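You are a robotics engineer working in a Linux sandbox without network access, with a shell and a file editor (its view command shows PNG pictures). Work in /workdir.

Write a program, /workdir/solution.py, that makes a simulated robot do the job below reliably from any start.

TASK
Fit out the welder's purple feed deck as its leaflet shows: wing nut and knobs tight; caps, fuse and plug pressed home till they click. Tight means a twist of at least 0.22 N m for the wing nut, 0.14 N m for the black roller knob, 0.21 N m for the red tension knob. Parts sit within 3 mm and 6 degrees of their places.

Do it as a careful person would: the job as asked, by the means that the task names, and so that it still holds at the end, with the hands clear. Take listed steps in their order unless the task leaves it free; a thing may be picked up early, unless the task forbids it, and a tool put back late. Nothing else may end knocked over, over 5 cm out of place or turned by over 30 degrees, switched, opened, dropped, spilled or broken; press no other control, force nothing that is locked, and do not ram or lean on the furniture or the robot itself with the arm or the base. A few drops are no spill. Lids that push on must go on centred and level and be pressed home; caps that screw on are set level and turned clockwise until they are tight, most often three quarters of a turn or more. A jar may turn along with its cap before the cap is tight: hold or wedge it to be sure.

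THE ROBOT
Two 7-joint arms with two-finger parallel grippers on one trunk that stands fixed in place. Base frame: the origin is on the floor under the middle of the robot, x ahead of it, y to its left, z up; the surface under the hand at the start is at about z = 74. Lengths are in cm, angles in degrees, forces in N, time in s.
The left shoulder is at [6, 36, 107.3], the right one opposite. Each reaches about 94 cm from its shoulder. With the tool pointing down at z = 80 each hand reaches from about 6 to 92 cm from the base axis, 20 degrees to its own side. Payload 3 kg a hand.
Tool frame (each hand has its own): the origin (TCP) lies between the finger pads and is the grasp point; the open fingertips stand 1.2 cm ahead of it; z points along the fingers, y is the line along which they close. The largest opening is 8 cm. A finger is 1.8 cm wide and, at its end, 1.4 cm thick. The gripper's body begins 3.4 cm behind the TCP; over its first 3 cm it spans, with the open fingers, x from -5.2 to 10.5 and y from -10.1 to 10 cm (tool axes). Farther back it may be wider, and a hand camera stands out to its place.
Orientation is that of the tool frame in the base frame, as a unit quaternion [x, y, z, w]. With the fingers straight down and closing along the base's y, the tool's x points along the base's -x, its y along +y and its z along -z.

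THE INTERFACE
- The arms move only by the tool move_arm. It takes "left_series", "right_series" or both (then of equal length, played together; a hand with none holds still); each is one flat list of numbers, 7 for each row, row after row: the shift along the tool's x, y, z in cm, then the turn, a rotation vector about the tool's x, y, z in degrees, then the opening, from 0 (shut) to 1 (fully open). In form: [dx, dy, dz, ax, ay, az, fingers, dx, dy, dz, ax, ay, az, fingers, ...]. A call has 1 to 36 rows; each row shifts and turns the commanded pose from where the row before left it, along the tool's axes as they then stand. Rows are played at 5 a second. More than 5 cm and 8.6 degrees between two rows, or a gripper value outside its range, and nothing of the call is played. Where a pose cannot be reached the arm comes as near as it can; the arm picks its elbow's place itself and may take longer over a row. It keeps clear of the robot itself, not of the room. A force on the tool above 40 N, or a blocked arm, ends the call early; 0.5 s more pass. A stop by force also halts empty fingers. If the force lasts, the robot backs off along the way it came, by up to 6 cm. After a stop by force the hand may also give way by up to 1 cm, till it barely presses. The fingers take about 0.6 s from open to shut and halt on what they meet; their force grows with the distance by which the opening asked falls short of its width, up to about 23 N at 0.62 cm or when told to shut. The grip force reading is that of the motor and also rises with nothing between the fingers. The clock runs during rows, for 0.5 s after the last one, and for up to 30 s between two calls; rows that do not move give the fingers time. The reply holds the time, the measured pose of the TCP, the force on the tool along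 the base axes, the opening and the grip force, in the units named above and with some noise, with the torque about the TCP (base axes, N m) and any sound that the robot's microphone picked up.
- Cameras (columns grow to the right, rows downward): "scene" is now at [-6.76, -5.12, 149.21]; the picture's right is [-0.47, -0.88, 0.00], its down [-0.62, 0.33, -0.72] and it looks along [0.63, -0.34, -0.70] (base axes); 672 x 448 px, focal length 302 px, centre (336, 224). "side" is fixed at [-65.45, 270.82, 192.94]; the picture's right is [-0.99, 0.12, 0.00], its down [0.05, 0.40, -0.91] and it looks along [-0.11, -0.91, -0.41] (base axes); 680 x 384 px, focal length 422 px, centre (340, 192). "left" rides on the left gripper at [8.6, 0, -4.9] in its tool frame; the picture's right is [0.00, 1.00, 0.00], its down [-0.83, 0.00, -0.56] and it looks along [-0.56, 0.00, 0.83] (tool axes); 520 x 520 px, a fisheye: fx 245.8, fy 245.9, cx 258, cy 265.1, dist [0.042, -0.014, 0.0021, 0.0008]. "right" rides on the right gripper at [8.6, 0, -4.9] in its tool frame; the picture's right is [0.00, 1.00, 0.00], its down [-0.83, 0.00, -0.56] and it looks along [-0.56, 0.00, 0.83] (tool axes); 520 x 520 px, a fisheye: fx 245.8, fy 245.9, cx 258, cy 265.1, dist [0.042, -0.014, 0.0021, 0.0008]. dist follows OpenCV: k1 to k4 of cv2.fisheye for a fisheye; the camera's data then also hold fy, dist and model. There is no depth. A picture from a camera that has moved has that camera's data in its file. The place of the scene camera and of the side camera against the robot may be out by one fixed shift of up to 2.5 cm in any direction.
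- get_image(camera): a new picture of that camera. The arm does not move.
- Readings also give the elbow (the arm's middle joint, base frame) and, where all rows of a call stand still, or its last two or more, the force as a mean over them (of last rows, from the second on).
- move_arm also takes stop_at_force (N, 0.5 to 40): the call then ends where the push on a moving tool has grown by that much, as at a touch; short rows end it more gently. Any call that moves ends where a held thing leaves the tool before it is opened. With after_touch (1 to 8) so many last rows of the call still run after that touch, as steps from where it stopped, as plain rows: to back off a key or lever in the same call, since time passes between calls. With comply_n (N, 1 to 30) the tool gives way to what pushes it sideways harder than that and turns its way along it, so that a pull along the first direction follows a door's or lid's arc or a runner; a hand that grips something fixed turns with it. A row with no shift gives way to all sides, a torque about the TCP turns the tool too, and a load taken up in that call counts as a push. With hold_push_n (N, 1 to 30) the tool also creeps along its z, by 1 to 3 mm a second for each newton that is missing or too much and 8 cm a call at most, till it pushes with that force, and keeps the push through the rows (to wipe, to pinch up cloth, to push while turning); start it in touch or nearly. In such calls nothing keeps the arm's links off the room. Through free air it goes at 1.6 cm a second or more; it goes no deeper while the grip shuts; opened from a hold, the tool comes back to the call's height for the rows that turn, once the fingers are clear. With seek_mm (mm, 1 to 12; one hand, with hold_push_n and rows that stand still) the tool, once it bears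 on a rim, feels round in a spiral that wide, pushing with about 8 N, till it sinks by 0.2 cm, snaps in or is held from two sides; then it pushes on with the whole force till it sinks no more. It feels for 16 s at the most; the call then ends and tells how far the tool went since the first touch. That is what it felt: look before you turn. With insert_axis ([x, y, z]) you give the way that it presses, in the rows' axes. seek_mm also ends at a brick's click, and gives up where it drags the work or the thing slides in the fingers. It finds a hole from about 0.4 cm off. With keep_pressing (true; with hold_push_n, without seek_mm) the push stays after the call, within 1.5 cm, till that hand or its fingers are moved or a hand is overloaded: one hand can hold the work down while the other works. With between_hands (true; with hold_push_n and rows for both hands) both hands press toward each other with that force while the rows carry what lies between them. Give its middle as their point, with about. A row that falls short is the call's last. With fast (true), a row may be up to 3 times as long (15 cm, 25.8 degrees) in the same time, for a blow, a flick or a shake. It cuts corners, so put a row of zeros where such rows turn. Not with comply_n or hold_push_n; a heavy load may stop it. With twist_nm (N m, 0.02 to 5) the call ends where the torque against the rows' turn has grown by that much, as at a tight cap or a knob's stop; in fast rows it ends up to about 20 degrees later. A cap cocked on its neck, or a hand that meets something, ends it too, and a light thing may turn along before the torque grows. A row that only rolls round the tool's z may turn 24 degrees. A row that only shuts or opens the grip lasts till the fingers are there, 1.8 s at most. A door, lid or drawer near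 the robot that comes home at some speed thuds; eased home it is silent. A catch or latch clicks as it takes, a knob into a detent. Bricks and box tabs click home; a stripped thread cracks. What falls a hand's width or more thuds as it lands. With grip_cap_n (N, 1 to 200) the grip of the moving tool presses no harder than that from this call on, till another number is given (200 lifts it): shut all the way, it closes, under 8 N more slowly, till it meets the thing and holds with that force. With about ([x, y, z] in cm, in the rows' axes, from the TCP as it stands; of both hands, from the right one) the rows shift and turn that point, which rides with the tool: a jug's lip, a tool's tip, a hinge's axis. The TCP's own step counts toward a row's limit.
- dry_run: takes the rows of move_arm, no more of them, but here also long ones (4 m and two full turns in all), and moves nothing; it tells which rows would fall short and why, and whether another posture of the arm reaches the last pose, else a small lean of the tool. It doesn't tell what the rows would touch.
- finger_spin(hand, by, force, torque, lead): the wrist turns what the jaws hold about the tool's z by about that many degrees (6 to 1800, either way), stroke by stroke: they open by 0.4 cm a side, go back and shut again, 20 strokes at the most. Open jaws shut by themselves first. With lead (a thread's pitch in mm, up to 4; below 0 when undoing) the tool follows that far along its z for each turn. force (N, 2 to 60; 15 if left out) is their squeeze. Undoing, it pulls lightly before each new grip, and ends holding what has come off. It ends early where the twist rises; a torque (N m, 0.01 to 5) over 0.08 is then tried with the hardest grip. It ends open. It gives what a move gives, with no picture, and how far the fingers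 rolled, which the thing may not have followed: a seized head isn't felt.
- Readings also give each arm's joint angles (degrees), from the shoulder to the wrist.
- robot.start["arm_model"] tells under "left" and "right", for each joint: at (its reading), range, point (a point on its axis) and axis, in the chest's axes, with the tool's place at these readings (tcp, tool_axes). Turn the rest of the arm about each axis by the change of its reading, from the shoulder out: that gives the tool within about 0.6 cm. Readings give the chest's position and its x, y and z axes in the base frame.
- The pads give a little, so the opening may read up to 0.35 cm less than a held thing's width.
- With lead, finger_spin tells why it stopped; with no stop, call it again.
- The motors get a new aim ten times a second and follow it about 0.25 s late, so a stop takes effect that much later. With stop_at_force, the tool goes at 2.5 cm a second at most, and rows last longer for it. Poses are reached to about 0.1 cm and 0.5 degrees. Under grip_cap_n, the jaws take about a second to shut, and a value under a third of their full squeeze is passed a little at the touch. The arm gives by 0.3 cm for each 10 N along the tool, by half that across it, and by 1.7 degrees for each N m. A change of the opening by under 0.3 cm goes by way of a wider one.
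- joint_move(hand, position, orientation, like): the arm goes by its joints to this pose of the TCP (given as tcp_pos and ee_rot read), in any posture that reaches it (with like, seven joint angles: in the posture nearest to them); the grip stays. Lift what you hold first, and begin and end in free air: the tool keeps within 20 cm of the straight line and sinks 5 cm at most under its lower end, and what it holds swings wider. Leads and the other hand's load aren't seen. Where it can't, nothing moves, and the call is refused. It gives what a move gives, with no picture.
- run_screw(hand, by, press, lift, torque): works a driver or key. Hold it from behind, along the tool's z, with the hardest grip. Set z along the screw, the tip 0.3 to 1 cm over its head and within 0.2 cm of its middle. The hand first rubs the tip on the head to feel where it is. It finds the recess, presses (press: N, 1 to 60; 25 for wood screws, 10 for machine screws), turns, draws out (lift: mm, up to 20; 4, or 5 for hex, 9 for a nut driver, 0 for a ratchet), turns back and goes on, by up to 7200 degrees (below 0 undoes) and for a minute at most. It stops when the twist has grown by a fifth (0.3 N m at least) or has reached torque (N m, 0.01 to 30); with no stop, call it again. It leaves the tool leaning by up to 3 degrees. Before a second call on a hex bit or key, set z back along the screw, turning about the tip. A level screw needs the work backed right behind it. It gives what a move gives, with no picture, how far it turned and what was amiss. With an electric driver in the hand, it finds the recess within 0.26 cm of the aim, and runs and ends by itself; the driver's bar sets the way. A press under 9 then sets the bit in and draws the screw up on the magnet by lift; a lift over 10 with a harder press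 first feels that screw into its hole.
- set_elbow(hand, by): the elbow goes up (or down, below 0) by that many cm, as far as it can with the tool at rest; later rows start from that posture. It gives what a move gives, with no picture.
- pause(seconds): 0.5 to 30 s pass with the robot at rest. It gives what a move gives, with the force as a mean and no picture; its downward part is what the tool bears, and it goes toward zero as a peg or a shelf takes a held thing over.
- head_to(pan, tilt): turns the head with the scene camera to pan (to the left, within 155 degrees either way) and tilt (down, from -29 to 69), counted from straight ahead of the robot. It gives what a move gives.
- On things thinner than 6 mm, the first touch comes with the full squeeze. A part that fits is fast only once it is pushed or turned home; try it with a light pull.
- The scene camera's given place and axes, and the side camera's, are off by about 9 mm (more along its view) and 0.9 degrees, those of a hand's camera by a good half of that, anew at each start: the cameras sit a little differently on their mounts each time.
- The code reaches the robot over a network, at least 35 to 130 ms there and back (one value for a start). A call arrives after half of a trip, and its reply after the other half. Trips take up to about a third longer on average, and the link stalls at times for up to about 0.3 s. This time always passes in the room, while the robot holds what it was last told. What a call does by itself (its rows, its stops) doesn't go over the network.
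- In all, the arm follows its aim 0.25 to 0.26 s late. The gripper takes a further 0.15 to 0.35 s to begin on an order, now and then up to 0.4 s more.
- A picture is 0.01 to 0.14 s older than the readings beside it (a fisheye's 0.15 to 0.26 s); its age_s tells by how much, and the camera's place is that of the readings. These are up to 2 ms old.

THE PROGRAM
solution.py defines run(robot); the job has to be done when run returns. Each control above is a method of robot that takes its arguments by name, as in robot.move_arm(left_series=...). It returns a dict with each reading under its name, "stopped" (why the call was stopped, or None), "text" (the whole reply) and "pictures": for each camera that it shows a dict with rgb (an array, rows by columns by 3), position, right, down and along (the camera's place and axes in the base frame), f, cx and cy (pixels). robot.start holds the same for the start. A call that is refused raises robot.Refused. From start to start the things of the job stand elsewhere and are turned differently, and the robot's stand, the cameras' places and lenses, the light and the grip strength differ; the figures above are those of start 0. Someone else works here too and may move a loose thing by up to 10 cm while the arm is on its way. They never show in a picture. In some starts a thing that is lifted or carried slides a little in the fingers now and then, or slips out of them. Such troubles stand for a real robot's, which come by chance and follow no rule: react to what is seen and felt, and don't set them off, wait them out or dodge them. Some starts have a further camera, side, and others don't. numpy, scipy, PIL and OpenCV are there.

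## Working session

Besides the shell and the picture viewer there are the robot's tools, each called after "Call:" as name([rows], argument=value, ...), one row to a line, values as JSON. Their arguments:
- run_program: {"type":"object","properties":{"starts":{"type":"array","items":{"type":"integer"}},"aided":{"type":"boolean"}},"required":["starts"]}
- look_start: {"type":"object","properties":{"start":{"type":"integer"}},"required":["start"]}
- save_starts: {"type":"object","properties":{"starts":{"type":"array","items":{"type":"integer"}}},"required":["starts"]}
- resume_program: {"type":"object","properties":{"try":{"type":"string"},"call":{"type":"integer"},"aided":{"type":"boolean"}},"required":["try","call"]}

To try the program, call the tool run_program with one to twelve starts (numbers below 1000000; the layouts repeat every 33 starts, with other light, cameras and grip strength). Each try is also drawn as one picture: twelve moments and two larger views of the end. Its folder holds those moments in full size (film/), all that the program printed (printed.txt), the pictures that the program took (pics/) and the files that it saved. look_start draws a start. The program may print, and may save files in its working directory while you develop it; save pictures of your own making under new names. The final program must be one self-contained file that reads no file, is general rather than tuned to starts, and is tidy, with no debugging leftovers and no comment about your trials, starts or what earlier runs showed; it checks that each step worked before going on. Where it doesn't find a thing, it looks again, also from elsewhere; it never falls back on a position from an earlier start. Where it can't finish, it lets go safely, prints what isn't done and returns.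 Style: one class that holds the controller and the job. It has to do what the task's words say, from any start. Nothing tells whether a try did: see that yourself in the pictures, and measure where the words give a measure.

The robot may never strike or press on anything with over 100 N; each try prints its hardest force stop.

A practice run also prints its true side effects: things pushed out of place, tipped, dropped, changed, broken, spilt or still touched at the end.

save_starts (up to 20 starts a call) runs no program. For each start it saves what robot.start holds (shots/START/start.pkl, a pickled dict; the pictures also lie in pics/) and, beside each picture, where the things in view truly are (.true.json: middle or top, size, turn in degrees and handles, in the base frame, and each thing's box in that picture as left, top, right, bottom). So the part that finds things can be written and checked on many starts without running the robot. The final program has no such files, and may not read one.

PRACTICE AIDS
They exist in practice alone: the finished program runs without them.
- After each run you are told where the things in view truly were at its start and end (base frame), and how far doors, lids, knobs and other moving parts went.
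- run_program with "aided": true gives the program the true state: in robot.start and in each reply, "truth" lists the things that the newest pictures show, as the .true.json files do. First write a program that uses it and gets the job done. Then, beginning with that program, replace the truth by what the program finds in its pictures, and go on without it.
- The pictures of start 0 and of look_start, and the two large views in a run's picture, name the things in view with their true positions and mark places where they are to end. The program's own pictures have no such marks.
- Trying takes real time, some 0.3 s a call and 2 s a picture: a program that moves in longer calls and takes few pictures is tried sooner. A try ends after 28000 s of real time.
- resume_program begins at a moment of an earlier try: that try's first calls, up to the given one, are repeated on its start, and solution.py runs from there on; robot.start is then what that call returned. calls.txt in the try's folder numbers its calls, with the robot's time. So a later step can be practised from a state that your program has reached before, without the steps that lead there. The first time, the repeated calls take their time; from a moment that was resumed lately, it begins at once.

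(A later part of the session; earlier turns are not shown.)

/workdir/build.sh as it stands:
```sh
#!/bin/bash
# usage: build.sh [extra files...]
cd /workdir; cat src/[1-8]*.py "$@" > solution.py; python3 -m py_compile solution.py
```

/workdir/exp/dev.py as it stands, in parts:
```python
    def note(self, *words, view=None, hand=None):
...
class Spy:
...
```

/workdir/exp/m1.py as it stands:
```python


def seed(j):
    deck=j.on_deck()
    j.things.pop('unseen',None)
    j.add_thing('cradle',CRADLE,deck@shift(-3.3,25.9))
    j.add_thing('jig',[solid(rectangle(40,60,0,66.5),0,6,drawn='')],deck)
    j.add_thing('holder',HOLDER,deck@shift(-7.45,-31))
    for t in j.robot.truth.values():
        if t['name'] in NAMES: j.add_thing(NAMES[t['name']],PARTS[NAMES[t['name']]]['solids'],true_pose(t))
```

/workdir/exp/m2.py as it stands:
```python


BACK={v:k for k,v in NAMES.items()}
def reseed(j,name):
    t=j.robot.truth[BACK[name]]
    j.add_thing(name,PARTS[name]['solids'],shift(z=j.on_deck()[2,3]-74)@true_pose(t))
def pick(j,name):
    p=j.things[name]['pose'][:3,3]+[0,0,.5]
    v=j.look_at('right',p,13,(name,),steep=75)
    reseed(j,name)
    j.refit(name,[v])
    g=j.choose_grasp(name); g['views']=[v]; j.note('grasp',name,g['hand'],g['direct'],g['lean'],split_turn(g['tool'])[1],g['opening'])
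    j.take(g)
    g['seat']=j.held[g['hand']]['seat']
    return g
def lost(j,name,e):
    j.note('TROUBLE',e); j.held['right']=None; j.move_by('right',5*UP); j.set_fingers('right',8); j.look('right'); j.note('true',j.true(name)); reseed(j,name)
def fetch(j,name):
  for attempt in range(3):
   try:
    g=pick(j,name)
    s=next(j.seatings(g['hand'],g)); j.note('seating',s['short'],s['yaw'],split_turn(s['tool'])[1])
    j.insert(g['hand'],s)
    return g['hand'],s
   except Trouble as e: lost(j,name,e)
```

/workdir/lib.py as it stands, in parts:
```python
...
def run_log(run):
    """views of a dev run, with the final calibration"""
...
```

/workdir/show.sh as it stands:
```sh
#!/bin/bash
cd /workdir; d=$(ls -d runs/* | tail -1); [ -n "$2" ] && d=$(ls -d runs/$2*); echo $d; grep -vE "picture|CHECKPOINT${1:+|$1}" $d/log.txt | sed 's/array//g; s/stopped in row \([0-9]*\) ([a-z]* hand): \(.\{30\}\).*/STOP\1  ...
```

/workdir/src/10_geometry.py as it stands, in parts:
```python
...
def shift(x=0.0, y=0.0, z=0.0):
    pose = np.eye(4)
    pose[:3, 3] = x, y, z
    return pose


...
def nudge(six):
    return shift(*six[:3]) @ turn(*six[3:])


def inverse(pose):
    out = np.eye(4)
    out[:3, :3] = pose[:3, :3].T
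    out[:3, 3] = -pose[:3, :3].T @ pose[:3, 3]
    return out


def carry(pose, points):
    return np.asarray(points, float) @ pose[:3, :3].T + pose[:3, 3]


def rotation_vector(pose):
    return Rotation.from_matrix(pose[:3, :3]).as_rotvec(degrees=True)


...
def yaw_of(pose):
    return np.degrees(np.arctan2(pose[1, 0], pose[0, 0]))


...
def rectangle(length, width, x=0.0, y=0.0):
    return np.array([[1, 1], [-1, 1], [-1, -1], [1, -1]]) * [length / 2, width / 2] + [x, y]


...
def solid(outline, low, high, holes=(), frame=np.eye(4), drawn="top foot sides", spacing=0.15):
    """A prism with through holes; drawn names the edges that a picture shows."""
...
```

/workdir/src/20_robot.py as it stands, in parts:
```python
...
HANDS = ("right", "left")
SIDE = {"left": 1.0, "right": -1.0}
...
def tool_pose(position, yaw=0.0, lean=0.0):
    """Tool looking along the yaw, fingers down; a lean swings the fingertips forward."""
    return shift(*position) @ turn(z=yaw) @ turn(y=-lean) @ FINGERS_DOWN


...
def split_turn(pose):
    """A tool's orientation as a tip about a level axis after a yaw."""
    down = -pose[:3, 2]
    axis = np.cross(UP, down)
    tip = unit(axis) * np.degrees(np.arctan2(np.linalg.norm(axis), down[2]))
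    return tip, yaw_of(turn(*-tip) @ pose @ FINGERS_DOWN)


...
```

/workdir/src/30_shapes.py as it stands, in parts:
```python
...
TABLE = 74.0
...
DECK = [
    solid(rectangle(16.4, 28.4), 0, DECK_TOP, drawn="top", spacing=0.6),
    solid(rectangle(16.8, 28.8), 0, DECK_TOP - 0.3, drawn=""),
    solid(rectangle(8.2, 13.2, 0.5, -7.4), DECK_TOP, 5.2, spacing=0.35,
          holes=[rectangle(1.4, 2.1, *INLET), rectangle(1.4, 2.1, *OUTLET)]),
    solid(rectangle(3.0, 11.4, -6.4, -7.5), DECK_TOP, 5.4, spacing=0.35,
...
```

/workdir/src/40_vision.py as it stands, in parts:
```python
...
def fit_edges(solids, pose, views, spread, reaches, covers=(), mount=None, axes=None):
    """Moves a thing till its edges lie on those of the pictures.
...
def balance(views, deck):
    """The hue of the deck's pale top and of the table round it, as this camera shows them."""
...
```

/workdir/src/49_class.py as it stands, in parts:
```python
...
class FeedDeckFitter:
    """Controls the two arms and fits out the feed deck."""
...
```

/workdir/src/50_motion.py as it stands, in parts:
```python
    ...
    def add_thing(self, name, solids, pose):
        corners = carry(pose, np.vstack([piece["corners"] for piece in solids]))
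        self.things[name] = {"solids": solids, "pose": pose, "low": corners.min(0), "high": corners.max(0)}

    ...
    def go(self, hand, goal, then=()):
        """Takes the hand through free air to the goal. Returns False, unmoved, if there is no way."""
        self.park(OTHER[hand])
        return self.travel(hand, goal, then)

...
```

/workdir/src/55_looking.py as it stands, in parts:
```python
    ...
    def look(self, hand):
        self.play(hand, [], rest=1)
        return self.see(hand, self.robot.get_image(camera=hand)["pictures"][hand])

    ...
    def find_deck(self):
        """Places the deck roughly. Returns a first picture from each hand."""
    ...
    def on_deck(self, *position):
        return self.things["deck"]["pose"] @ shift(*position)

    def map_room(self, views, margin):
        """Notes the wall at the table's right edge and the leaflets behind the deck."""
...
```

```bash
/workdir/show.sh "refit|shut"
```

```text
runs/016_start5
[54] 86.4 grasp drive roller right True 0 -5.81 4.20
[67] 99.7 hold drive roller moved [-0.03 -0. -0.01] [-0. 0. 0.] share 0.68 true-seat [ 0.15 -0.05 0.04] 0 w 2.90
[68] 101.2 seating 0.00 270 29.83
[71] 105.2 hold drive roller moved [-0.01 -0.01 0.04] [ 0.03 -0.41 0.64] share 0.66 true-seat [0.13 0.02 0.07] 0 w 2.90
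[74] 108.0 over [-1.19 -7.5 7.34] | at [-1.22 -7.51 8.73] yaw 29.91 F [ 0.4 -0.6 -0.8] T [-0.01 0.02 0.01] w 2.90 43.60 None 
[76] 111.0 down True [-1.16 -7.44 6.73] | at [-1.19 -7.45 8.12] yaw 29.91 F [ 1.86 2.81 -1.81] T [ 0.07 -0.01 0. ] w 2.90 43.70 None 
[80] 114.9 true (([-1.25, -7.5 , 5.96]), -90.0, 0)
[83] 118.0 grasp black knob right True 0 43.00 3.80
[93] 129.4 hold black knob moved [ 0. -0.01 0.02] [ 0. 0. -0.] share 0.57 true-seat [0.04 0.06 0.04] 0 w 2.46
[94] 130.9 seating 0.00 90 15.03
[97] 134.2 hold black knob moved [-0. 0. 0.26] [ 0. -0.07 0. ] share 0.70 true-seat [0.03 0.03 0.36] 0 w 2.46
[103] 139.3 over [-1.19 -7.48 8.17] | at [-1.15 -7.47 10.08] yaw 15.06 F [0.4 0.3 0.3] T [ 0.01 -0.01 0.01] w 2.46 44.50 None 
[105] 141.7 down True [-1.22 -7.48 7.87] | at [-1.18 -7.47 9.78] yaw 15.06 F [ 0.17 -0.25 0.25] T [-0.03 0.02 -0.01] w 2.46 44.30 None 
[106] 143.4 turn 0 0 | at [-1.17 -7.51 9.77] yaw -15.06 F [-1.4 -0.32 3.86] T [-0.02 0.02 -0.01] w 2.46 44.10 None 
[107] 145.2 turn 0 1 | at [-1.2 -7.54 9.75] yaw -45.13 F [-1.25 -0.38 3.1 ] T [0.03 0.04 0.02] w 2.46 44.30 None 
[108] 147.0 turn 0 2 | at [-1.23 -7.56 9.75] yaw -75.30 F [-5.33 -1.54 4.57] T [0.03 0.01 0.02] w 2.46 44.30 None 
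[109] 148.8 turn 0 3 | at [-1.28 -7.56 9.74] yaw -104.95 F [-4.58 -1.79 4.32] T [ 0.09 0.18 -0.02] w 2.46 44.00 None 
[110] 150.6 turn 0 4 | at [-1.31 -7.54 9.73] yaw -135.23 F [-4.41 -1.21 2.83] T [0.03 0.15 0.04] w 2.46 43.70 None 
[111] 151.8 turn 0 5 | at [-1.33 -7.48 9.79] yaw -157.27 F [-4.3 -1. -2.7] T [0.27 0.16 0.05] w 2.45 43.60 None 
[115] 160.0 turn 1 0 | at [-1.2 -7.45 9.7 ] yaw -7.45 F [-1.11 0.44 3.83] T [ 0.03 -0.03 -0.02] w 2.43 44.30 None 
[116] 161.8 turn 1 1 | at [-1.21 -7.5 9.71] yaw -37.56 F [-0.85 -0.52 4.45] T [-0.03 0.01 -0.04] w 2.43 44.10 None 
[117] 163.5 turn 1 2 | at [-1.25 -7.53 9.71] yaw -67.57 F [-4.81 -0.51 4.49] T [0.02 0.02 0.04] w 2.43 44.20 None 
[118] 165.3 turn 1 3 | at [-1.28 -7.54 9.7 ] yaw -97.38 F [-5.54 -1.14 3.5 ] T [ 0. -0.02 -0.01] w 2.43 43.90 None 
[119] 167.1 turn 1 4 | at [-1.33 -7.52 9.69] yaw -127.38 F [-4.9 -0.22 3.51] T [0.06 0.04 0.01] w 2.43 44.10 None 
[120] 168.9 turn 1 5 | at [-1.37 -7.49 9.66] yaw -157.04 F [-7.36 0.71 4.36] T [0.1 0.13 0.01] w 2.43 44.20 None 
[124] 177.2 turn 2 0 | at [-1.18 -7.44 9.59] yaw -7.45 F [-1.53 -1.45 3.69] T [0.01 0.02 0. ] w 2.42 44.20 None 
[125] 179.0 turn 2 1 | at [-1.2 -7.49 9.58] yaw -37.34 F [-1.75 -1.9 3.23] T [ 0.01 0.01 -0.03] w 2.42 43.90 None 
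[126] 180.8 turn 2 2 | at [-1.24 -7.57 9.58] yaw -67.32 F [-2.84 -3.95 4.17] T [ 0.04 0.05 -0.01] w 2.42 43.70 None 
[127] 182.6 turn 2 3 | at [-1.29 -7.58 9.57] yaw -97.22 F [-6.44 -2.28 3.93] T [ 0.05 -0.02 -0.04] w 2.42 44.30 None 
[128] 184.4 turn 2 4 | at [-1.36 -7.5 9.56] yaw -127.54 F [-5.4 -3.46 3.77] T [-0.01 0.13 0. ] w 2.42 43.90 None 
[129] 186.2 turn 2 5 | at [-1.39 -7.46 9.55] yaw -157.16 F [-8.71 -2.23 4.16] T [0.2 0.15 0.04] w 2.42 44.10 None 
[133] 193.9 turn 3 0 | at [-1.14 -7.47 9.5 ] yaw -7.45 F [-0.37 0.66 3.76] T [ 0.02 -0.03 -0.05] w 2.43 44.00 None 
[134] 195.7 turn 3 1 | at [-1.17 -7.54 9.48] yaw -37.34 F [-1.36 -2.18 3.9 ] T [0.05 0.01 0.03] w 2.43 44.60 None 
[135] 197.5 turn 3 2 | at [-1.24 -7.58 9.48] yaw -67.41 F [-3.13 -3.01 3.36] T [ 0.02 0.01 -0.04] w 2.43 44.50 None 
[136] 199.3 turn 3 3 | at [-1.28 -7.59 9.47] yaw -97.54 F [-6.13 -3.17 4.47] T [0.04 0.05 0.02] w 2.43 43.90 None 
[137] 201.1 turn 3 4 | at [-1.37 -7.57 9.45] yaw -127.54 F [-6.43 -2.21 4.05] T [0.03 0.15 0. ] w 2.43 44.40 None 
[138] 202.8 turn 3 5 | at [-1.42 -7.5 9.47] yaw -157.51 F [-9.67 -1.21 4.91] T [0.19 0.11 0.01] w 2.43 44.10 None 
[145] 213.2 true (([-1.25, -7.4 , 7.56]), 98.0, 0)
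[148] 216.3 grasp inlet guide right True -12 92.30 2.50
[161] 239.9 hold inlet guide moved [-0.02 -0.04 -0. ] [0. 0. 0.] share 0.33 true-seat [-0.02 0.03 0.03] 2 w 1.21
[162] 241.4 seating 0.00 180 89.64
[167] 249.8 hold inlet guide moved [ 0.01 0. -0. ] [-0. 0.13 -0.05] share 0.46 true-seat [ 0.02 -0.07 0.04] 1 w 1.21
[176] 257.3 over [ 0.31 -3.62 5.5 ] | at [ 0.32 -4.17 8.88] yaw 89.92 F [ 0.1 0.4 -0.8] T [ 0. -0.01 0. ] w 1.21 43.80 None 
[178] 259.9 down True [ 0.31 -3.59 5.17] | at [ 0.31 -4.14 8.55] yaw 89.92 F [0.29 0.01 0.45] T [-0.04 0.03 0. ] w 1.21 43.70 None 
[182] 263.9 true (([ 0.25, -3.5 , 3.96]), -90.0, 0)
[185] 268.0 grasp outlet guide right True 32 -63.76 1.90
[200] 293.7 hold outlet guide moved [ 0. 0.05 -0.01] [ 0. -0. 0.] share 0.71 true-seat [ 0. -0.03 0.04] 1 w 1.23
[201] 295.2 seating 0.00 0 89.64
[201] 295.2 TROUBLE the right hand finds no way to the place of the outlet guide
[205] 299.9 true (([ 9.27, -34.39, -0.04]), -63.0, 0)
[210] 312.4 grasp outlet guide right True 32 -63.11 1.90
[221] 332.3 hold outlet guide moved [-0.02 0.02 -0.02] [-0. -0. 0.] share 0.83 true-seat [0.02 0.03 0.03] 0 w 1.21
[222] 333.9 seating 0.40 180 -89.95
[225] 337.9 hold outlet guide moved [ 0.03 -0. 0.03] [0.27 0.19 0.47] share 0.70 true-seat [ 0.09 -0.02 0.23] 2 w 1.20
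[234] 345.7 over [ 0.29 -11.38 5.47] | at [ 0.29 -10.85 8.96] yaw -90.34 F [-0.6 -0.1 -1.1] T [ 0. -0.03 0. ] w 1.20 43.60 None 
[236] 348.1 down True [ 0.22 -11.4 5.24] | at [ 0.22 -10.87 8.73] yaw -90.34 F [-0.06 0.18 -0.79] T [-0.03 0.03 -0.02] w 1.20 44.20 None 
[240] 351.6 true (([ 0.25, -11.4 , 3.96]), -90.0, 0)
[244] 358.5 grasp pressure arm right True 0 71.13 2.00
[255] 371.7 hold pressure arm moved [-0.01 -0.05 -0.03] [ 0. -0. -0.] share 0.71 true-seat [-0.03 -0.02 0.04] 0 w 0.73
[256] 373.2 seating 0.00 0 0.05
[259] 377.9 hold pressure arm moved [-0.01 0.01 -0.01] [ 0.01 -0.24 -0.51] share 0.72 true-seat [0.02 0. 0.06] 0 w 0.73
[263] 381.6 over [ 2.8 -7.53 7.37] | at [ 1.6 -7.51 9.69] yaw -0.23 F [ 0.5 -0.6 0.3] T [-0.02 0.02 0.01] w 0.73 44.30 None 
[265] 384.2 down True [ 2.78 -7.52 6.93] | at [ 1.56 -7.5 9.25] yaw -0.11 F [ 0.34 1.88 -0.67] T [ 0.08 -0.05 -0.02] w 0.73 43.80 None 
[269] 387.9 true (([ 2.15, -7.39, 5.16]), -90.0, 0)
[272] 391.3 grasp idler bearing right True 0 0.00 3.60
[283] 405.6 hold idler bearing moved [-0.04 -0.03 -0.03] [ 0. -0. -0.] share 0.68 true-seat [ 0.03 -0.05 0.05] 0 w 2.28
[284] 407.1 seating 0.90 240 14.85
[285] 408.1 TROUBLE the right arm was stopped on its way (STOP1 the held thing left the tool; 
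[289] 412.4 true (([ 16.67, -26.38, -0.04]), -135.0, 0)
[292] 414.6 grasp idler bearing right True 0 0.00 3.60
[305] 430.7 hold idler bearing moved [-0.03 -0. -0.03] [ 0. -0. -0.] share 0.71 true-seat [ 0.05 -0.03 0.04] 0 w 2.23
[306] 432.4 seating 0.90 240 15.30
[309] 436.2 hold idler bearing moved [-0. -0.01 -0. ] [ 0.05 -0.09 0. ] share 0.66 true-seat [0.08 0.05 0.07] 0 w 2.23
[318] 443.9 over [ 1.54 -7.53 8.24] | at [ 1.57 -7.51 9.52] yaw 15.06 F [ 0.2 -0.8 -0.1] T [0. 0. 0.01] w 2.23 43.70 None 
[320] 446.6 down True [ 1.56 -7.47 7.84] | at [ 1.59 -7.45 9.12] yaw 15.06 F [-0.22 -0.2 -0.17] T [0.01 0. 0.01] w 2.23 44.20 None 
[324] 450.7 true (([ 1.55, -7.49, 6.16]), -121.0, 0)
[327] 454.7 grasp green cap right True 0 2.00 2.90
[337] 465.2 hold green cap moved [-0.01 -0.01 -0.02] [-0. -0. 0.] share 0.45 true-seat [ 0.08 -0.05 0.04] 0 w 1.56
[338] 466.7 seating 0.00 45 14.79
[341] 471.3 hold green cap moved [-0. 0. -0.05] [-0.01 -0.05 -0. ] share 0.66 true-seat [ 0.11 -0.02 -0.01] 1 w 1.56
[349] 478.1 over [ 2.8 -2.49 7.31] | at [ 2.76 -2.5 8.87] yaw 15.06 F [ 0.1 -0.2 0.6] T [ 0. -0.02 0. ] w 1.56 43.70 None 
[351] 481.2 down True [ 2.79 -2.47 6.63] | at [ 2.75 -2.48 8.19] yaw 15.06 F [ 0.96 2.35 -0.14] T [ 0.03 -0.03 0.01] w 1.56 43.90 None 
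[352] 482.4 press | at [ 2.78 -2.48 8.13] yaw 15.06 F [-0.73 3.13 0.8 ] T [ 0.03 0.02 -0.01] w 1.56 43.90 None 
[353] 483.8 press | at [ 2.76 -2.48 8.06] yaw 15.06 F [0.3 3. 0.38] T [0.06 0.04 0. ] w 1.56 44.30 None 
[354] 485.0 press | at [ 2.76 -2.48 8.01] yaw 15.06 F [0.43 2.99 0.73] T [0.01 0.02 0. ] w 1.56 43.70 None 
[355] 486.1 press | at [ 2.76 -2.47 7.91] yaw 15.06 F [0.22 2.6 1.15] T [ 0.06 0.02 -0.02] w 1.56 44.40 None 
[356] 487.3 press | at [ 2.76 -2.47 7.9 ] yaw 15.06 F [-0.55 2.07 3.3 ] T [ 0.02 0.01 -0.02] w 1.56 43.80 None 
[357] 488.5 press | at [ 2.78 -2.47 7.9 ] yaw 15.06 F [-1.23 2.52 5.44] T [ 0.02 0.02 -0.01] w 1.56 44.20 None 
[361] 492.7 true (([ 2.75, -2.39, 6.26]), 45.0, 0)
[111] move_arm {'right_series': 6, 'hold_push_n': 4, 'twist_nm': 0.3} right hand out of reach, approached as far as the arm can: row 3 (row 3: joint 7 at its end (1 is at the shoulder); short by 0.0 cm and 0.0 degrees) 
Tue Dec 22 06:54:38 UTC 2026
```

```bash
cd /workdir; cat > exp/r2.py <<'E'

def run(robot):
    j=FeedDeckFitter(Spy(robot)); first=j.find_deck()
    for view in first.values(): view["balance"] = balance([view], j.on_deck())
    j.map_room(list(first.values()), margin=2.0)
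    j.add_thing("unseen", [solid(rectangle(110, 300), 0, 10, drawn="")], shift(75, 0, TABLE))
    j.hub = {hand: j.on_deck(-14, 16 + 20 * SIDE[hand], 25)[:3, 3] for hand in HANDS}
    for h in HANDS:
        P=[((-1,-7,13),y,0) for y in (0,90,180,-90)]+[((0,4,19),y,0) for y in (-90,0,90,180)]+[((0,-3,15),y,l) for y,l in ((0,30),(90,25),(-90,25),(45,-25),(-45,-25))]
        for p,y,l in P:
            if j.go(h,j.on_deck()@tool_pose(p,y,l)): j.look(h)
            else: j.note('no way',h,p,y,l)
E
./build.sh exp/dev.py exp/m1.py exp/m2.py exp/r2.py; cat ba.py | head -60; cat shp.py
```

```text
from geo import *
import glob,sys,pickle
from scipy.optimize import least_squares
def corr(c,x):
    A=axes(c); d=dict(c); d['position']=c['position']+x[:3]@A
    A2=Rot.from_rotvec(x[3:6],degrees=True).as_matrix().T@A
    d['right'],d['down'],d['along']=A2
    if len(x)>6:
        d['f']=c['f']*(1+x[6]/100); d['fy']=c['fy']*(1+x[6]/100); d['cx']=c['cx']+x[7]; d['cy']=c['cy']+x[8]
    return d
def calibrate(fs,nx=6):
    cs=[load(f) for f in fs]; sift=cv2.SIFT_create(contrastThreshold=.025,enable_precise_upscale=True); K=[]
    m=np.zeros((520,520),np.uint8); cv2.circle(m,(258,265),270,255,-1); m[335:]=0; m[335:440,185:335]=255
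    for c in cs:
        k,d=sift.detectAndCompute(cv2.cvtColor(c['rgb'],cv2.COLOR_RGB2GRAY),m); K.append((np.array([q.pt for q in k]),d,np.array([q.size for q in k])))
    M=[];bf=cv2.BFMatcher()
    for i in range(len(cs)):
        for j in range(i):
            if np.linalg.norm(cs[i]['position']-cs[j]['position'])>30: continue
            mm=[(a.queryIdx,a.trainIdx) for a,b in bf.knnMatch(K[i][1],K[j][1],k=2) if a.distance<.7*b.distance and K[i][2][a.queryIdx]<8]
            if len(mm)>5: mm=np.array(mm); M.append((i,j,K[i][0][mm[:,0]],K[j][0][mm[:,1]]))
    def res(x):
        cc=[corr(c,x) for c in cs]; o=[]
        for i,j,a,b in M:
            r1=ray(cc[i],a);r2=ray(cc[j],b);t=cc[j]['position']-cc[i]['position']; t=t/np.linalg.norm(t)
            n1=np.cross(t,r1);n2=np.cross(t,r2)
            o.append(246*(n1*r2).sum(1)/np.sqrt((n1**2).sum(1)+(n2**2).sum(1)))
        return np.concatenate(o)
    x=np.zeros(nx)
    for sc in (4,1,.3): x=least_squares(res,x,loss='cauchy',f_scale=sc).x
    r=res(x); print(len(r),np.round(x,3),np.percentile(abs(r),[25,50,75,90]))
    return x
if __name__=='__main__':
    fs=sorted(glob.glob(sys.argv[1]+'/pics/*_right.png'))[1:24]
    x=calibrate(fs); calibrate(fs,9); calibrate(fs[::2]);calibrate(fs[1::2])
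    np.save(sys.argv[1].replace('/','_')+'.npy',x)
from lib import *
from t7 import run_views
from scipy.spatial import cKDTree
def shapefit(views,build,par,free,reaches=(5,4,3,2,2,1.5,1.5)):
    par=dict(par)
    def B(p):
        g=type('o',(),p); return build(g),shift(g.X,g.Y,g.Z)@turn(z=g.yaw)@turn(y=p.get('tilt',0))
    for reach in reaches:
        sol,pose=B(par); J=[];r=[];W=[]; alts=[]
        for k in free:
            q=dict(par); q[k]+=1e-5; alts.append(B(q))
        for v in views:
            eye=v['camera'][:3,3]; e=visible_edges(sol,pose,eye); e=e[in_sight(v,carry(pose,e[:,:3]))]
            if len(e)<3: continue
            P=carry(pose,e[:,:3]); uv,n,m,w=find_edges(v,P,e[:,3:]@pose[:3,:3].T,reach); cols=[]
            for s2,p2 in alts:
                P2=carry(p2,visible_edges(s2,p2,eye)[:,:3]); d,i=cKDTree(P2).query(P); P2=np.where((d<1e-3)[:,None],P2[i],P)
                cols.append(((project(v['lens'],v['camera'],P2)-uv)*n).sum(1)/1e-5)
            J.append(np.array(cols).T); r.append(m); W.append(w)
        J=np.vstack(J);r=np.concatenate(r);W=np.concatenate(W); d=np.zeros(J.shape[1])
        for _ in range(6):
            w=W/(1+((r-J@d)/(.25*reach))**2); H=J.T@(J*w[:,None])+np.eye(len(d))*5; d=np.linalg.solve(H,J.T@(w*r))
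        for k,dd in zip(free,d): par[k]+=dd
    res=(r-J@d)[W>0]; print('n',len(res),'/',len(W),'res',np.percentile(abs(res),[50,75,90]),{k:round(float(par[k]),2) for k in free})
    return B(par)
def show(views,sol,pose,size,k=3):
    ims=[]
    for v in [views[i] for i in np.linspace(0,len(views)-1,k).astype(int)]:
        c=carry(pose,[0,0,size[2]/2]); d=np.linalg.norm(v['camera'][:3,3]-c); half=max(size)*.7*246/d
        ims.append(cv2.resize(overlay(v,[(sol,pose)],c,half,125/half,r=9),(250,250)))
    return ims
```

Call:
run_program(starts=[5,13,16], aided=true)

```text
start 5: the program ran to its end; ended at 137 s after 70 calls; force stops 0; side effects: none; picture: runs/017_start5/film.png
truly, at the start (base frame, cm): brake washer middle [53.2, 8.5, 75.5], turned -90.0 degrees; blue wire spool middle [59.3, 4.5, 79.5], turned -90.0 degrees; spool washer middle [52.6, 0.6, 75.5], turned -88.0 degrees; spool collar middle [68.3, -1.7, 74.7], turned -123.0 degrees; drive roller middle [43.4, -16.1, 74.6], turned -126.0 degrees; inlet guide middle [32.6, -33.5, 75.6], turned -88.0 degrees; outlet guide middle [68.9, -55.3, 75.6], turned -64.0 degrees; pressure arm middle [65.3, -42.2, 75.3], turned -19.0 degrees; idler bearing middle [76.5, -47.3, 74.4], turned -135.0 degrees; wing nut middle [39.9, 8.6, 75.2], turned -148.0 degrees; black roller knob middle [38.9, -49.5, 74.9], turned 118.0 degrees; yellow bearing cap middle [45.2, -34.5, 74.6], turned -142.0 degrees; green pivot cap middle [40.0, -42.6, 74.6], turned 32.0 degrees; red tension knob middle [73.9, -34.1, 75.3], turned -177.0 degrees; orange fuse middle [87.0, -40.2, 75.3], turned 99.0 degrees; polarity plug middle [50.7, -48.2, 75.8], turned 58.0 degrees
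truly, at the end (base frame, cm): brake washer middle [53.2, 8.5, 75.5], turned -90.0 degrees; blue wire spool middle [59.3, 4.5, 79.5], turned -90.0 degrees; spool washer middle [52.6, 0.6, 75.5], turned -88.0 degrees; spool collar middle [68.3, -1.7, 74.7], turned -123.0 degrees; drive roller middle [43.4, -16.1, 74.6], turned -126.0 degrees; inlet guide middle [32.6, -33.5, 75.6], turned -88.0 degrees; outlet guide middle [68.9, -55.3, 75.6], turned -64.0 degrees; pressure arm middle [65.3, -42.2, 75.3], turned -19.0 degrees; idler bearing middle [76.5, -47.3, 74.4], turned -135.0 degrees; wing nut middle [39.9, 8.6, 75.2], turned -148.0 degrees; black roller knob middle [38.9, -49.5, 74.9], turned 118.0 degrees; yellow bearing cap middle [45.2, -34.5, 74.6], turned -142.0 degrees; green pivot cap middle [40.0, -42.6, 74.6], turned 32.0 degrees; red tension knob middle [73.9, -34.1, 75.3], turned -177.0 degrees; orange fuse middle [87.0, -40.2, 75.3], turned 99.0 degrees; polarity plug middle [50.7, -48.2, 75.8], turned 58.0 degrees

start 13: the program ran to its end; ended at 139 s after 77 calls; force stops 0; side effects: none; picture: runs/017_start13/film.png
truly, at the start (base frame, cm): brake washer middle [53.2, 13.5, 75.5], turned -90.0 degrees; blue wire spool middle [59.3, 9.5, 79.5], turned -90.0 degrees; spool washer middle [53.1, 5.9, 75.5], turned -94.0 degrees; spool collar middle [67.2, 4.9, 74.7], turned -48.0 degrees; drive roller middle [47.3, -34.9, 74.6], turned 157.0 degrees; inlet guide middle [47.1, -16.5, 75.6], turned -42.0 degrees; outlet guide middle [72.8, -35.9, 75.6], turned -117.0 degrees; pressure arm middle [64.8, -46.5, 75.3], turned 108.0 degrees; idler bearing middle [50.9, -51.7, 74.4], turned 101.0 degrees; wing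 nut middle [73.7, 4.7, 75.2], turned -27.0 degrees; black roller knob middle [41.7, -21.7, 74.9], turned 96.0 degrees; yellow bearing cap middle [54.2, -39.2, 74.6], turned 65.0 degrees; green pivot cap middle [70.9, -41.7, 74.6], turned 169.0 degrees; red tension knob middle [73.3, -46.9, 75.3], turned -126.0 degrees; orange fuse middle [74.9, -42.0, 75.3], turned -129.0 degrees; polarity plug middle [37.1, -37.7, 75.8], turned -56.0 degrees
truly, at the end (base frame, cm): brake washer middle [53.2, 13.5, 75.5], turned -90.0 degrees; blue wire spool middle [59.3, 9.5, 79.5], turned -90.0 degrees; spool washer middle [53.1, 5.9, 75.5], turned -94.0 degrees; spool collar middle [67.2, 4.9, 74.7], turned -48.0 degrees; drive roller middle [47.3, -34.9, 74.6], turned 157.0 degrees; inlet guide middle [47.1, -16.5, 75.6], turned -42.0 degrees; outlet guide middle [72.8, -35.9, 75.6], turned -117.0 degrees; pressure arm middle [64.8, -46.5, 75.3], turned 108.0 degrees; idler bearing middle [50.9, -51.7, 74.4], turned 101.0 degrees; wing nut middle [73.7, 4.7, 75.2], turned -27.0 degrees; black roller knob middle [41.7, -21.7, 74.9], turned 96.0 degrees; yellow bearing cap middle [54.2, -39.2, 74.6], turned 65.0 degrees; green pivot cap middle [70.9, -41.7, 74.6], turned 169.0 degrees; red tension knob middle [73.3, -46.9, 75.3], turned -126.0 degrees; orange fuse middle [74.9, -42.0, 75.3], turned -129.0 degrees; polarity plug middle [37.1, -37.7, 75.8], turned -56.0 degrees

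start 16: the program ran to its end; ended at 78 s after 43 calls; force stops 0; side effects: none; picture: runs/017_start16/film.png
truly, at the start (base frame, cm): brake washer middle [63.2, 8.5, 75.5], turned -90.0 degrees; blue wire spool middle [69.3, 4.5, 79.5], turned -90.0 degrees; spool washer middle [63.2, 1.0, 75.5], turned -90.0 degrees; spool collar middle [51.0, 1.2, 74.7], turned -77.0 degrees; drive roller middle [62.7, -45.0, 74.6], turned 27.0 degrees; inlet guide middle [69.2, -50.1, 75.6], turned -82.0 degrees; outlet guide middle [56.4, -45.1, 75.6], turned -113.0 degrees; pressure arm middle [43.2, -31.6, 75.3], turned -155.0 degrees; idler bearing middle [82.2, -7.9, 74.4], turned -122.0 degrees; wing nut middle [78.6, 1.7, 75.2], turned -98.0 degrees; black roller knob middle [80.7, -50.9, 74.9], turned -97.0 degrees; yellow bearing cap middle [82.9, -25.3, 74.6], turned 119.0 degrees; green pivot cap middle [84.5, -55.5, 74.6], turned 41.0 degrees; red tension knob middle [81.0, -42.9, 75.3], turned -149.0 degrees; orange fuse middle [90.1, -43.7, 75.3], turned -54.0 degrees; polarity plug middle [82.7, -36.8, 75.8], turned 168.0 degrees
truly, at the end (base frame, cm): brake washer middle [63.2, 8.5, 75.5], turned -90.0 degrees; blue wire spool middle [69.3, 4.5, 79.5], turned -90.0 degrees; spool washer middle [63.2, 1.0, 75.5], turned -90.0 degrees; spool collar middle [51.0, 1.2, 74.7], turned -77.0 degrees; drive roller middle [62.7, -45.0, 74.6], turned 27.0 degrees; inlet guide middle [69.2, -50.1, 75.6], turned -82.0 degrees; outlet guide middle [56.4, -45.1, 75.6], turned -113.0 degrees; pressure arm middle [43.2, -31.6, 75.3], turned -155.0 degrees; idler bearing middle [82.2, -7.9, 74.4], turned -122.0 degrees; wing nut middle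 [78.6, 1.7, 75.2], turned -98.0 degrees; black roller knob middle [80.7, -50.9, 74.9], turned -97.0 degrees; yellow bearing cap middle [82.9, -25.3, 74.6], turned 119.0 degrees; green pivot cap middle [84.5, -55.5, 74.6], turned 41.0 degrees; red tension knob middle [81.0, -42.9, 75.3], turned -149.0 degrees; orange fuse middle [90.1, -43.7, 75.3], turned -54.0 degrees; polarity plug middle [82.7, -36.8, 75.8], turned 168.0 degrees
```

```bash
cd /workdir; cat > t16.py <<'E'
from lib import *
for s,c in ((5,(59.7,-21)),(13,(59.7,-16)),(16,(69.7,-21))):
    V,L=run_log(f'017_start{s}')
    for h in HANDS:
        W=[v for v in V[2:] if v['hand']==h]
        if len(W)<3: continue
        m=np.zeros(6); d=shift(*c,74)
        d0=d
        for k in range(2):
            d,sh=fit_edges(DECK,d,W,[1,1,0,0,0,1],(16,12,8,6,4,3,2,1.5) if k==0 else (2,1.5,1.5),mount=m)
        print(s,h,len(W),'mount',m,'deck',d[:3,3]-d0[:3,3],round(yaw_of(d),2),round(sh,2))
        m2=m.copy(); d2,sh=fit_edges(DECK,d,W,[1,1,1,1,1,1],(2,1.5,1.5,1.5),mount=m2)
        print('   free z mount',m2,'deck',d2[:3,3]-d0[:3,3],rotation_vector(d2),round(sh,2))
        for v in W:
            v['camera']=v['nominal']@nudge(m)
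            e,sh=fit_edges(DECK,d,[v],[1,1,1,1,1,1],(3,2,1.5,1.5))
            print('      ',carry(inverse(d),v['tool'][:3,3]).round(0),round(split_turn(v['tool'])[1]),round(np.linalg.norm(split_turn(v['tool'])[0])),(e[:3,3]-d[:3,3]).round(2),rotation_vector(inverse(d)@e).round(2),round(sh,2))
E
python3 t16.py
```

```text
5 right 13 mount [ 0.18   0.632  0.943 -0.269  0.134 -0.201] deck [ 0.042 -0.002  0.   ] 0.06 0.81
   free z mount [ 0.181  0.65   0.932 -0.248  0.134 -0.205] deck [ 0.039 -0.005  0.018] [-0.041  0.039  0.058] 0.81
       [-2. -7. 13.] 0 0 [0.01 0.02 0.  ] [ 0.05 -0.02  0.05] 0.82
       [-2. -7. 13.] 90 0 [0.02 0.   0.01] [ 0.08 -0.06 -0.05] 0.84
       [-2. -7. 13.] -180 0 [-0.01 -0.02 -0.  ] [-0.07  0.12  0.02] 0.78
       [-2. -7. 13.] -90 0 [-0.    0.01 -0.  ] [-0.14  0.01 -0.03] 0.85
       [-1.  4. 19.] -90 0 [-0.01  0.03  0.  ] [-0.06  0.01 -0.02] 0.86
       [-1.  4. 19.] 0 0 [-0.   -0.01 -0.  ] [ 0.06 -0.11  0.08] 0.84
       [-1.  4. 19.] 90 0 [-0.   -0.01 -0.01] [-0.02 -0.08 -0.04] 0.85
       [-1.  4. 19.] 180 0 [-0.01  0.01  0.  ] [-0.12  0.03  0.04] 0.81
       [-1. -3. 15.] 0 30 [ 0.01 -0.03 -0.02] [-0.04  0.09  0.02] 0.76
       [-1. -3. 15.] 90 25 [ 0.01  0.   -0.03] [-0.05 -0.07 -0.07] 0.82
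       [-1. -3. 15.] -90 25 [-0.   -0.    0.01] [-0.06  0.13 -0.1 ] 0.83
       [-1. -3. 15.] 45 25 [-0.    0.01  0.02] [ 0.17 -0.15  0.06] 0.83
       [-1. -3. 15.] -45 25 [-0.    0.03  0.03] [ 0.01 -0.06  0.01] 0.87
5 left 6 mount [ 0.232  0.379  0.237 -0.186  0.426 -0.429] deck [-0.111  0.066  0.   ] -0.03 0.82
   free z mount [ 0.245  0.468  0.186 -0.083  0.407 -0.448] deck [-0.114  0.075  0.09 ] [-0.059  0.042 -0.016] 0.86
       [-1.  4. 19.] -90 0 [-0.02  0.    0.02] [-0.22  0.05 -0.06] 0.88
       [-1.  4. 19.] 0 0 [-0.01  0.01  0.  ] [ 0.   -0.17  0.02] 0.87
       [-1.  4. 19.] -180 0 [-0. -0.  0.] [-0.07  0.19  0.04] 0.84
       [-1. -3. 15.] 0 30 [ 0.03 -0.    0.01] [-0.03 -0.04  0.04] 0.88
       [-1. -3. 15.] -90 25 [-0.   -0.02  0.  ] [-0.14  0.12 -0.14] 0.86
       [-1. -3. 15.] 45 25 [-0.01 -0.    0.05] [ 0.15 -0.22  0.03] 0.87
13 right 13 mount [-0.048 -0.796 -0.371 -0.249 -0.23  -0.407] deck [0.021 0.026 0.   ] 0.09 0.84
   free z mount [-0.05  -0.766 -0.389 -0.216 -0.225 -0.411] deck [0.017 0.025 0.032] [-0.007  0.08   0.091] 0.85
       [-0. -7. 13.] 0 0 [0.01 0.01 0.  ] [ 0.09 -0.    0.03] 0.89
       [-0. -7. 13.] 90 0 [0.01 0.   0.02] [ 0.07  0.11 -0.08] 0.84
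       [-0. -7. 13.] 180 0 [-0.   -0.    0.01] [-0.06  0.03  0.04] 0.9
       [-0. -7. 13.] -90 0 [ 0.01 -0.01 -0.02] [-0.13  0.13 -0.04] 0.87
       [ 1.  4. 19.] -90 0 [-0.01  0.01  0.02] [-0.07  0.1  -0.02] 0.87
       [ 1.  4. 19.] 0 0 [-0.01  0.01 -0.  ] [ 0.1  -0.04  0.09] 0.9
       [ 1.  4. 19.] 90 0 [ 0.02  0.02 -0.02] [ 0.07  0.04 -0.03] 0.86
       [ 1.  4. 19.] 180 0 [-0.01 -0.    0.01] [-0.07  0.11  0.06] 0.87
       [ 1. -3. 15.] 0 30 [-0.   -0.01  0.  ] [-0.02  0.1   0.04] 0.85
       [ 1. -3. 15.] 90 25 [-0.01 -0.01 -0.02] [-0.05  0.03 -0.08] 0.83
       [ 1. -3. 15.] -90 25 [-0.   -0.01  0.  ] [-0.07  0.02 -0.02] 0.83
       [ 1. -3. 15.] 45 25 [-0.02  0.    0.01] [ 0.17 -0.11  0.07] 0.82
       [ 1. -3. 15.] -45 25 [-0.02  0.01  0.01] [ 0.04 -0.02  0.01] 0.84
13 left 10 mount [ 0.059 -0.32   0.615 -0.066  0.099 -0.406] deck [-0.123  0.049  0.   ] 0.03 0.85
   free z mount [ 0.061 -0.268  0.563 -0.029  0.098 -0.43 ] deck [-0.132  0.051  0.072] [-0.022  0.11   0.049] 0.88
       [ 0. -7. 13.] 0 0 [-0.    0.01  0.  ] [0.06 0.03 0.01] 0.9
       [-0. -7. 13.] 180 0 [-0. -0. -0.] [-0.09  0.14  0.  ] 0.92
       [-0. -7. 13.] -90 0 [ 0.   -0.01 -0.01] [-0.14  0.14 -0.07] 0.86
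       [ 1.  4. 19.] -90 0 [-0.02  0.   -0.01] [-0.18  0.12 -0.06] 0.88
       [ 1.  4. 19.] 0 0 [ 0.   -0.02 -0.03] [ 0.04 -0.03  0.06] 0.91
       [ 1.  4. 19.] 90 0 [ 0.   -0.01  0.  ] [-0.    0.08 -0.04] 0.86
       [ 1.  4. 19.] 180 0 [-0.01  0.    0.01] [-0.09  0.14  0.04] 0.89
       [ 1. -3. 15.] 0 30 [ 0.02  0.01 -0.  ] [0.01 0.1  0.06] 0.86
       [ 1. -3. 15.] -90 25 [-0.   -0.05  0.01] [-0.03  0.15 -0.1 ] 0.86
       [ 1. -3. 15.] 45 25 [-0.02 -0.    0.04] [ 0.14 -0.05  0.03] 0.89
16 right 13 mount [ 0.327 -0.393 -0.128 -0.075  0.264  0.495] deck [0.033 0.054 0.   ] 0.02 0.82
   free z mount [ 0.323 -0.375 -0.146 -0.062  0.277  0.5  ] deck [0.029 0.062 0.031] [0.11  0.058 0.025] 0.82
       [-1. -7. 13.] 0 0 [-0.01  0.02 -0.01] [0.2  0.05 0.04] 0.85
       [-1. -7. 13.] 90 0 [0.   0.03 0.06] [ 0.14  0.09 -0.09] 0.81
       [-1. -7. 13.] -180 0 [-0.    0.02  0.02] [0.11 0.01 0.03] 0.84
       [-1. -7. 13.] -90 0 [ 0.02 -0.01 -0.01] [ 0.    0.09 -0.03] 0.84
       [ 0.  4. 19.] -90 0 [-0.02  0.   -0.02] [ 0.03  0.09 -0.02] 0.87
       [ 0.  4. 19.] 0 0 [-0. -0.  0.] [0.15 0.01 0.03] 0.86
       [ 0.  4. 19.] 90 0 [-0.01  0.01 -0.02] [ 0.11  0.02 -0.02] 0.85
       [ 0.  4. 19.] -180 0 [0.01 0.01 0.02] [0.07 0.   0.06] 0.87
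       [ 0. -3. 15.] 0 30 [ 0.01  0.01 -0.01] [0.14 0.13 0.03] 0.81
       [ 0. -3. 15.] 90 25 [ 0.01 -0.    0.01] [ 0.06  0.05 -0.09] 0.84
       [ 0. -3. 15.] -90 25 [-0.01 -0.03 -0.02] [ 0.03  0.08 -0.09] 0.81
       [ 0. -3. 15.] 45 25 [-0.01  0.01  0.01] [ 0.25 -0.13  0.04] 0.85
       [ 1. -3. 15.] -45 25 [-0.    0.    0.01] [0.13 0.01 0.  ] 0.82
```

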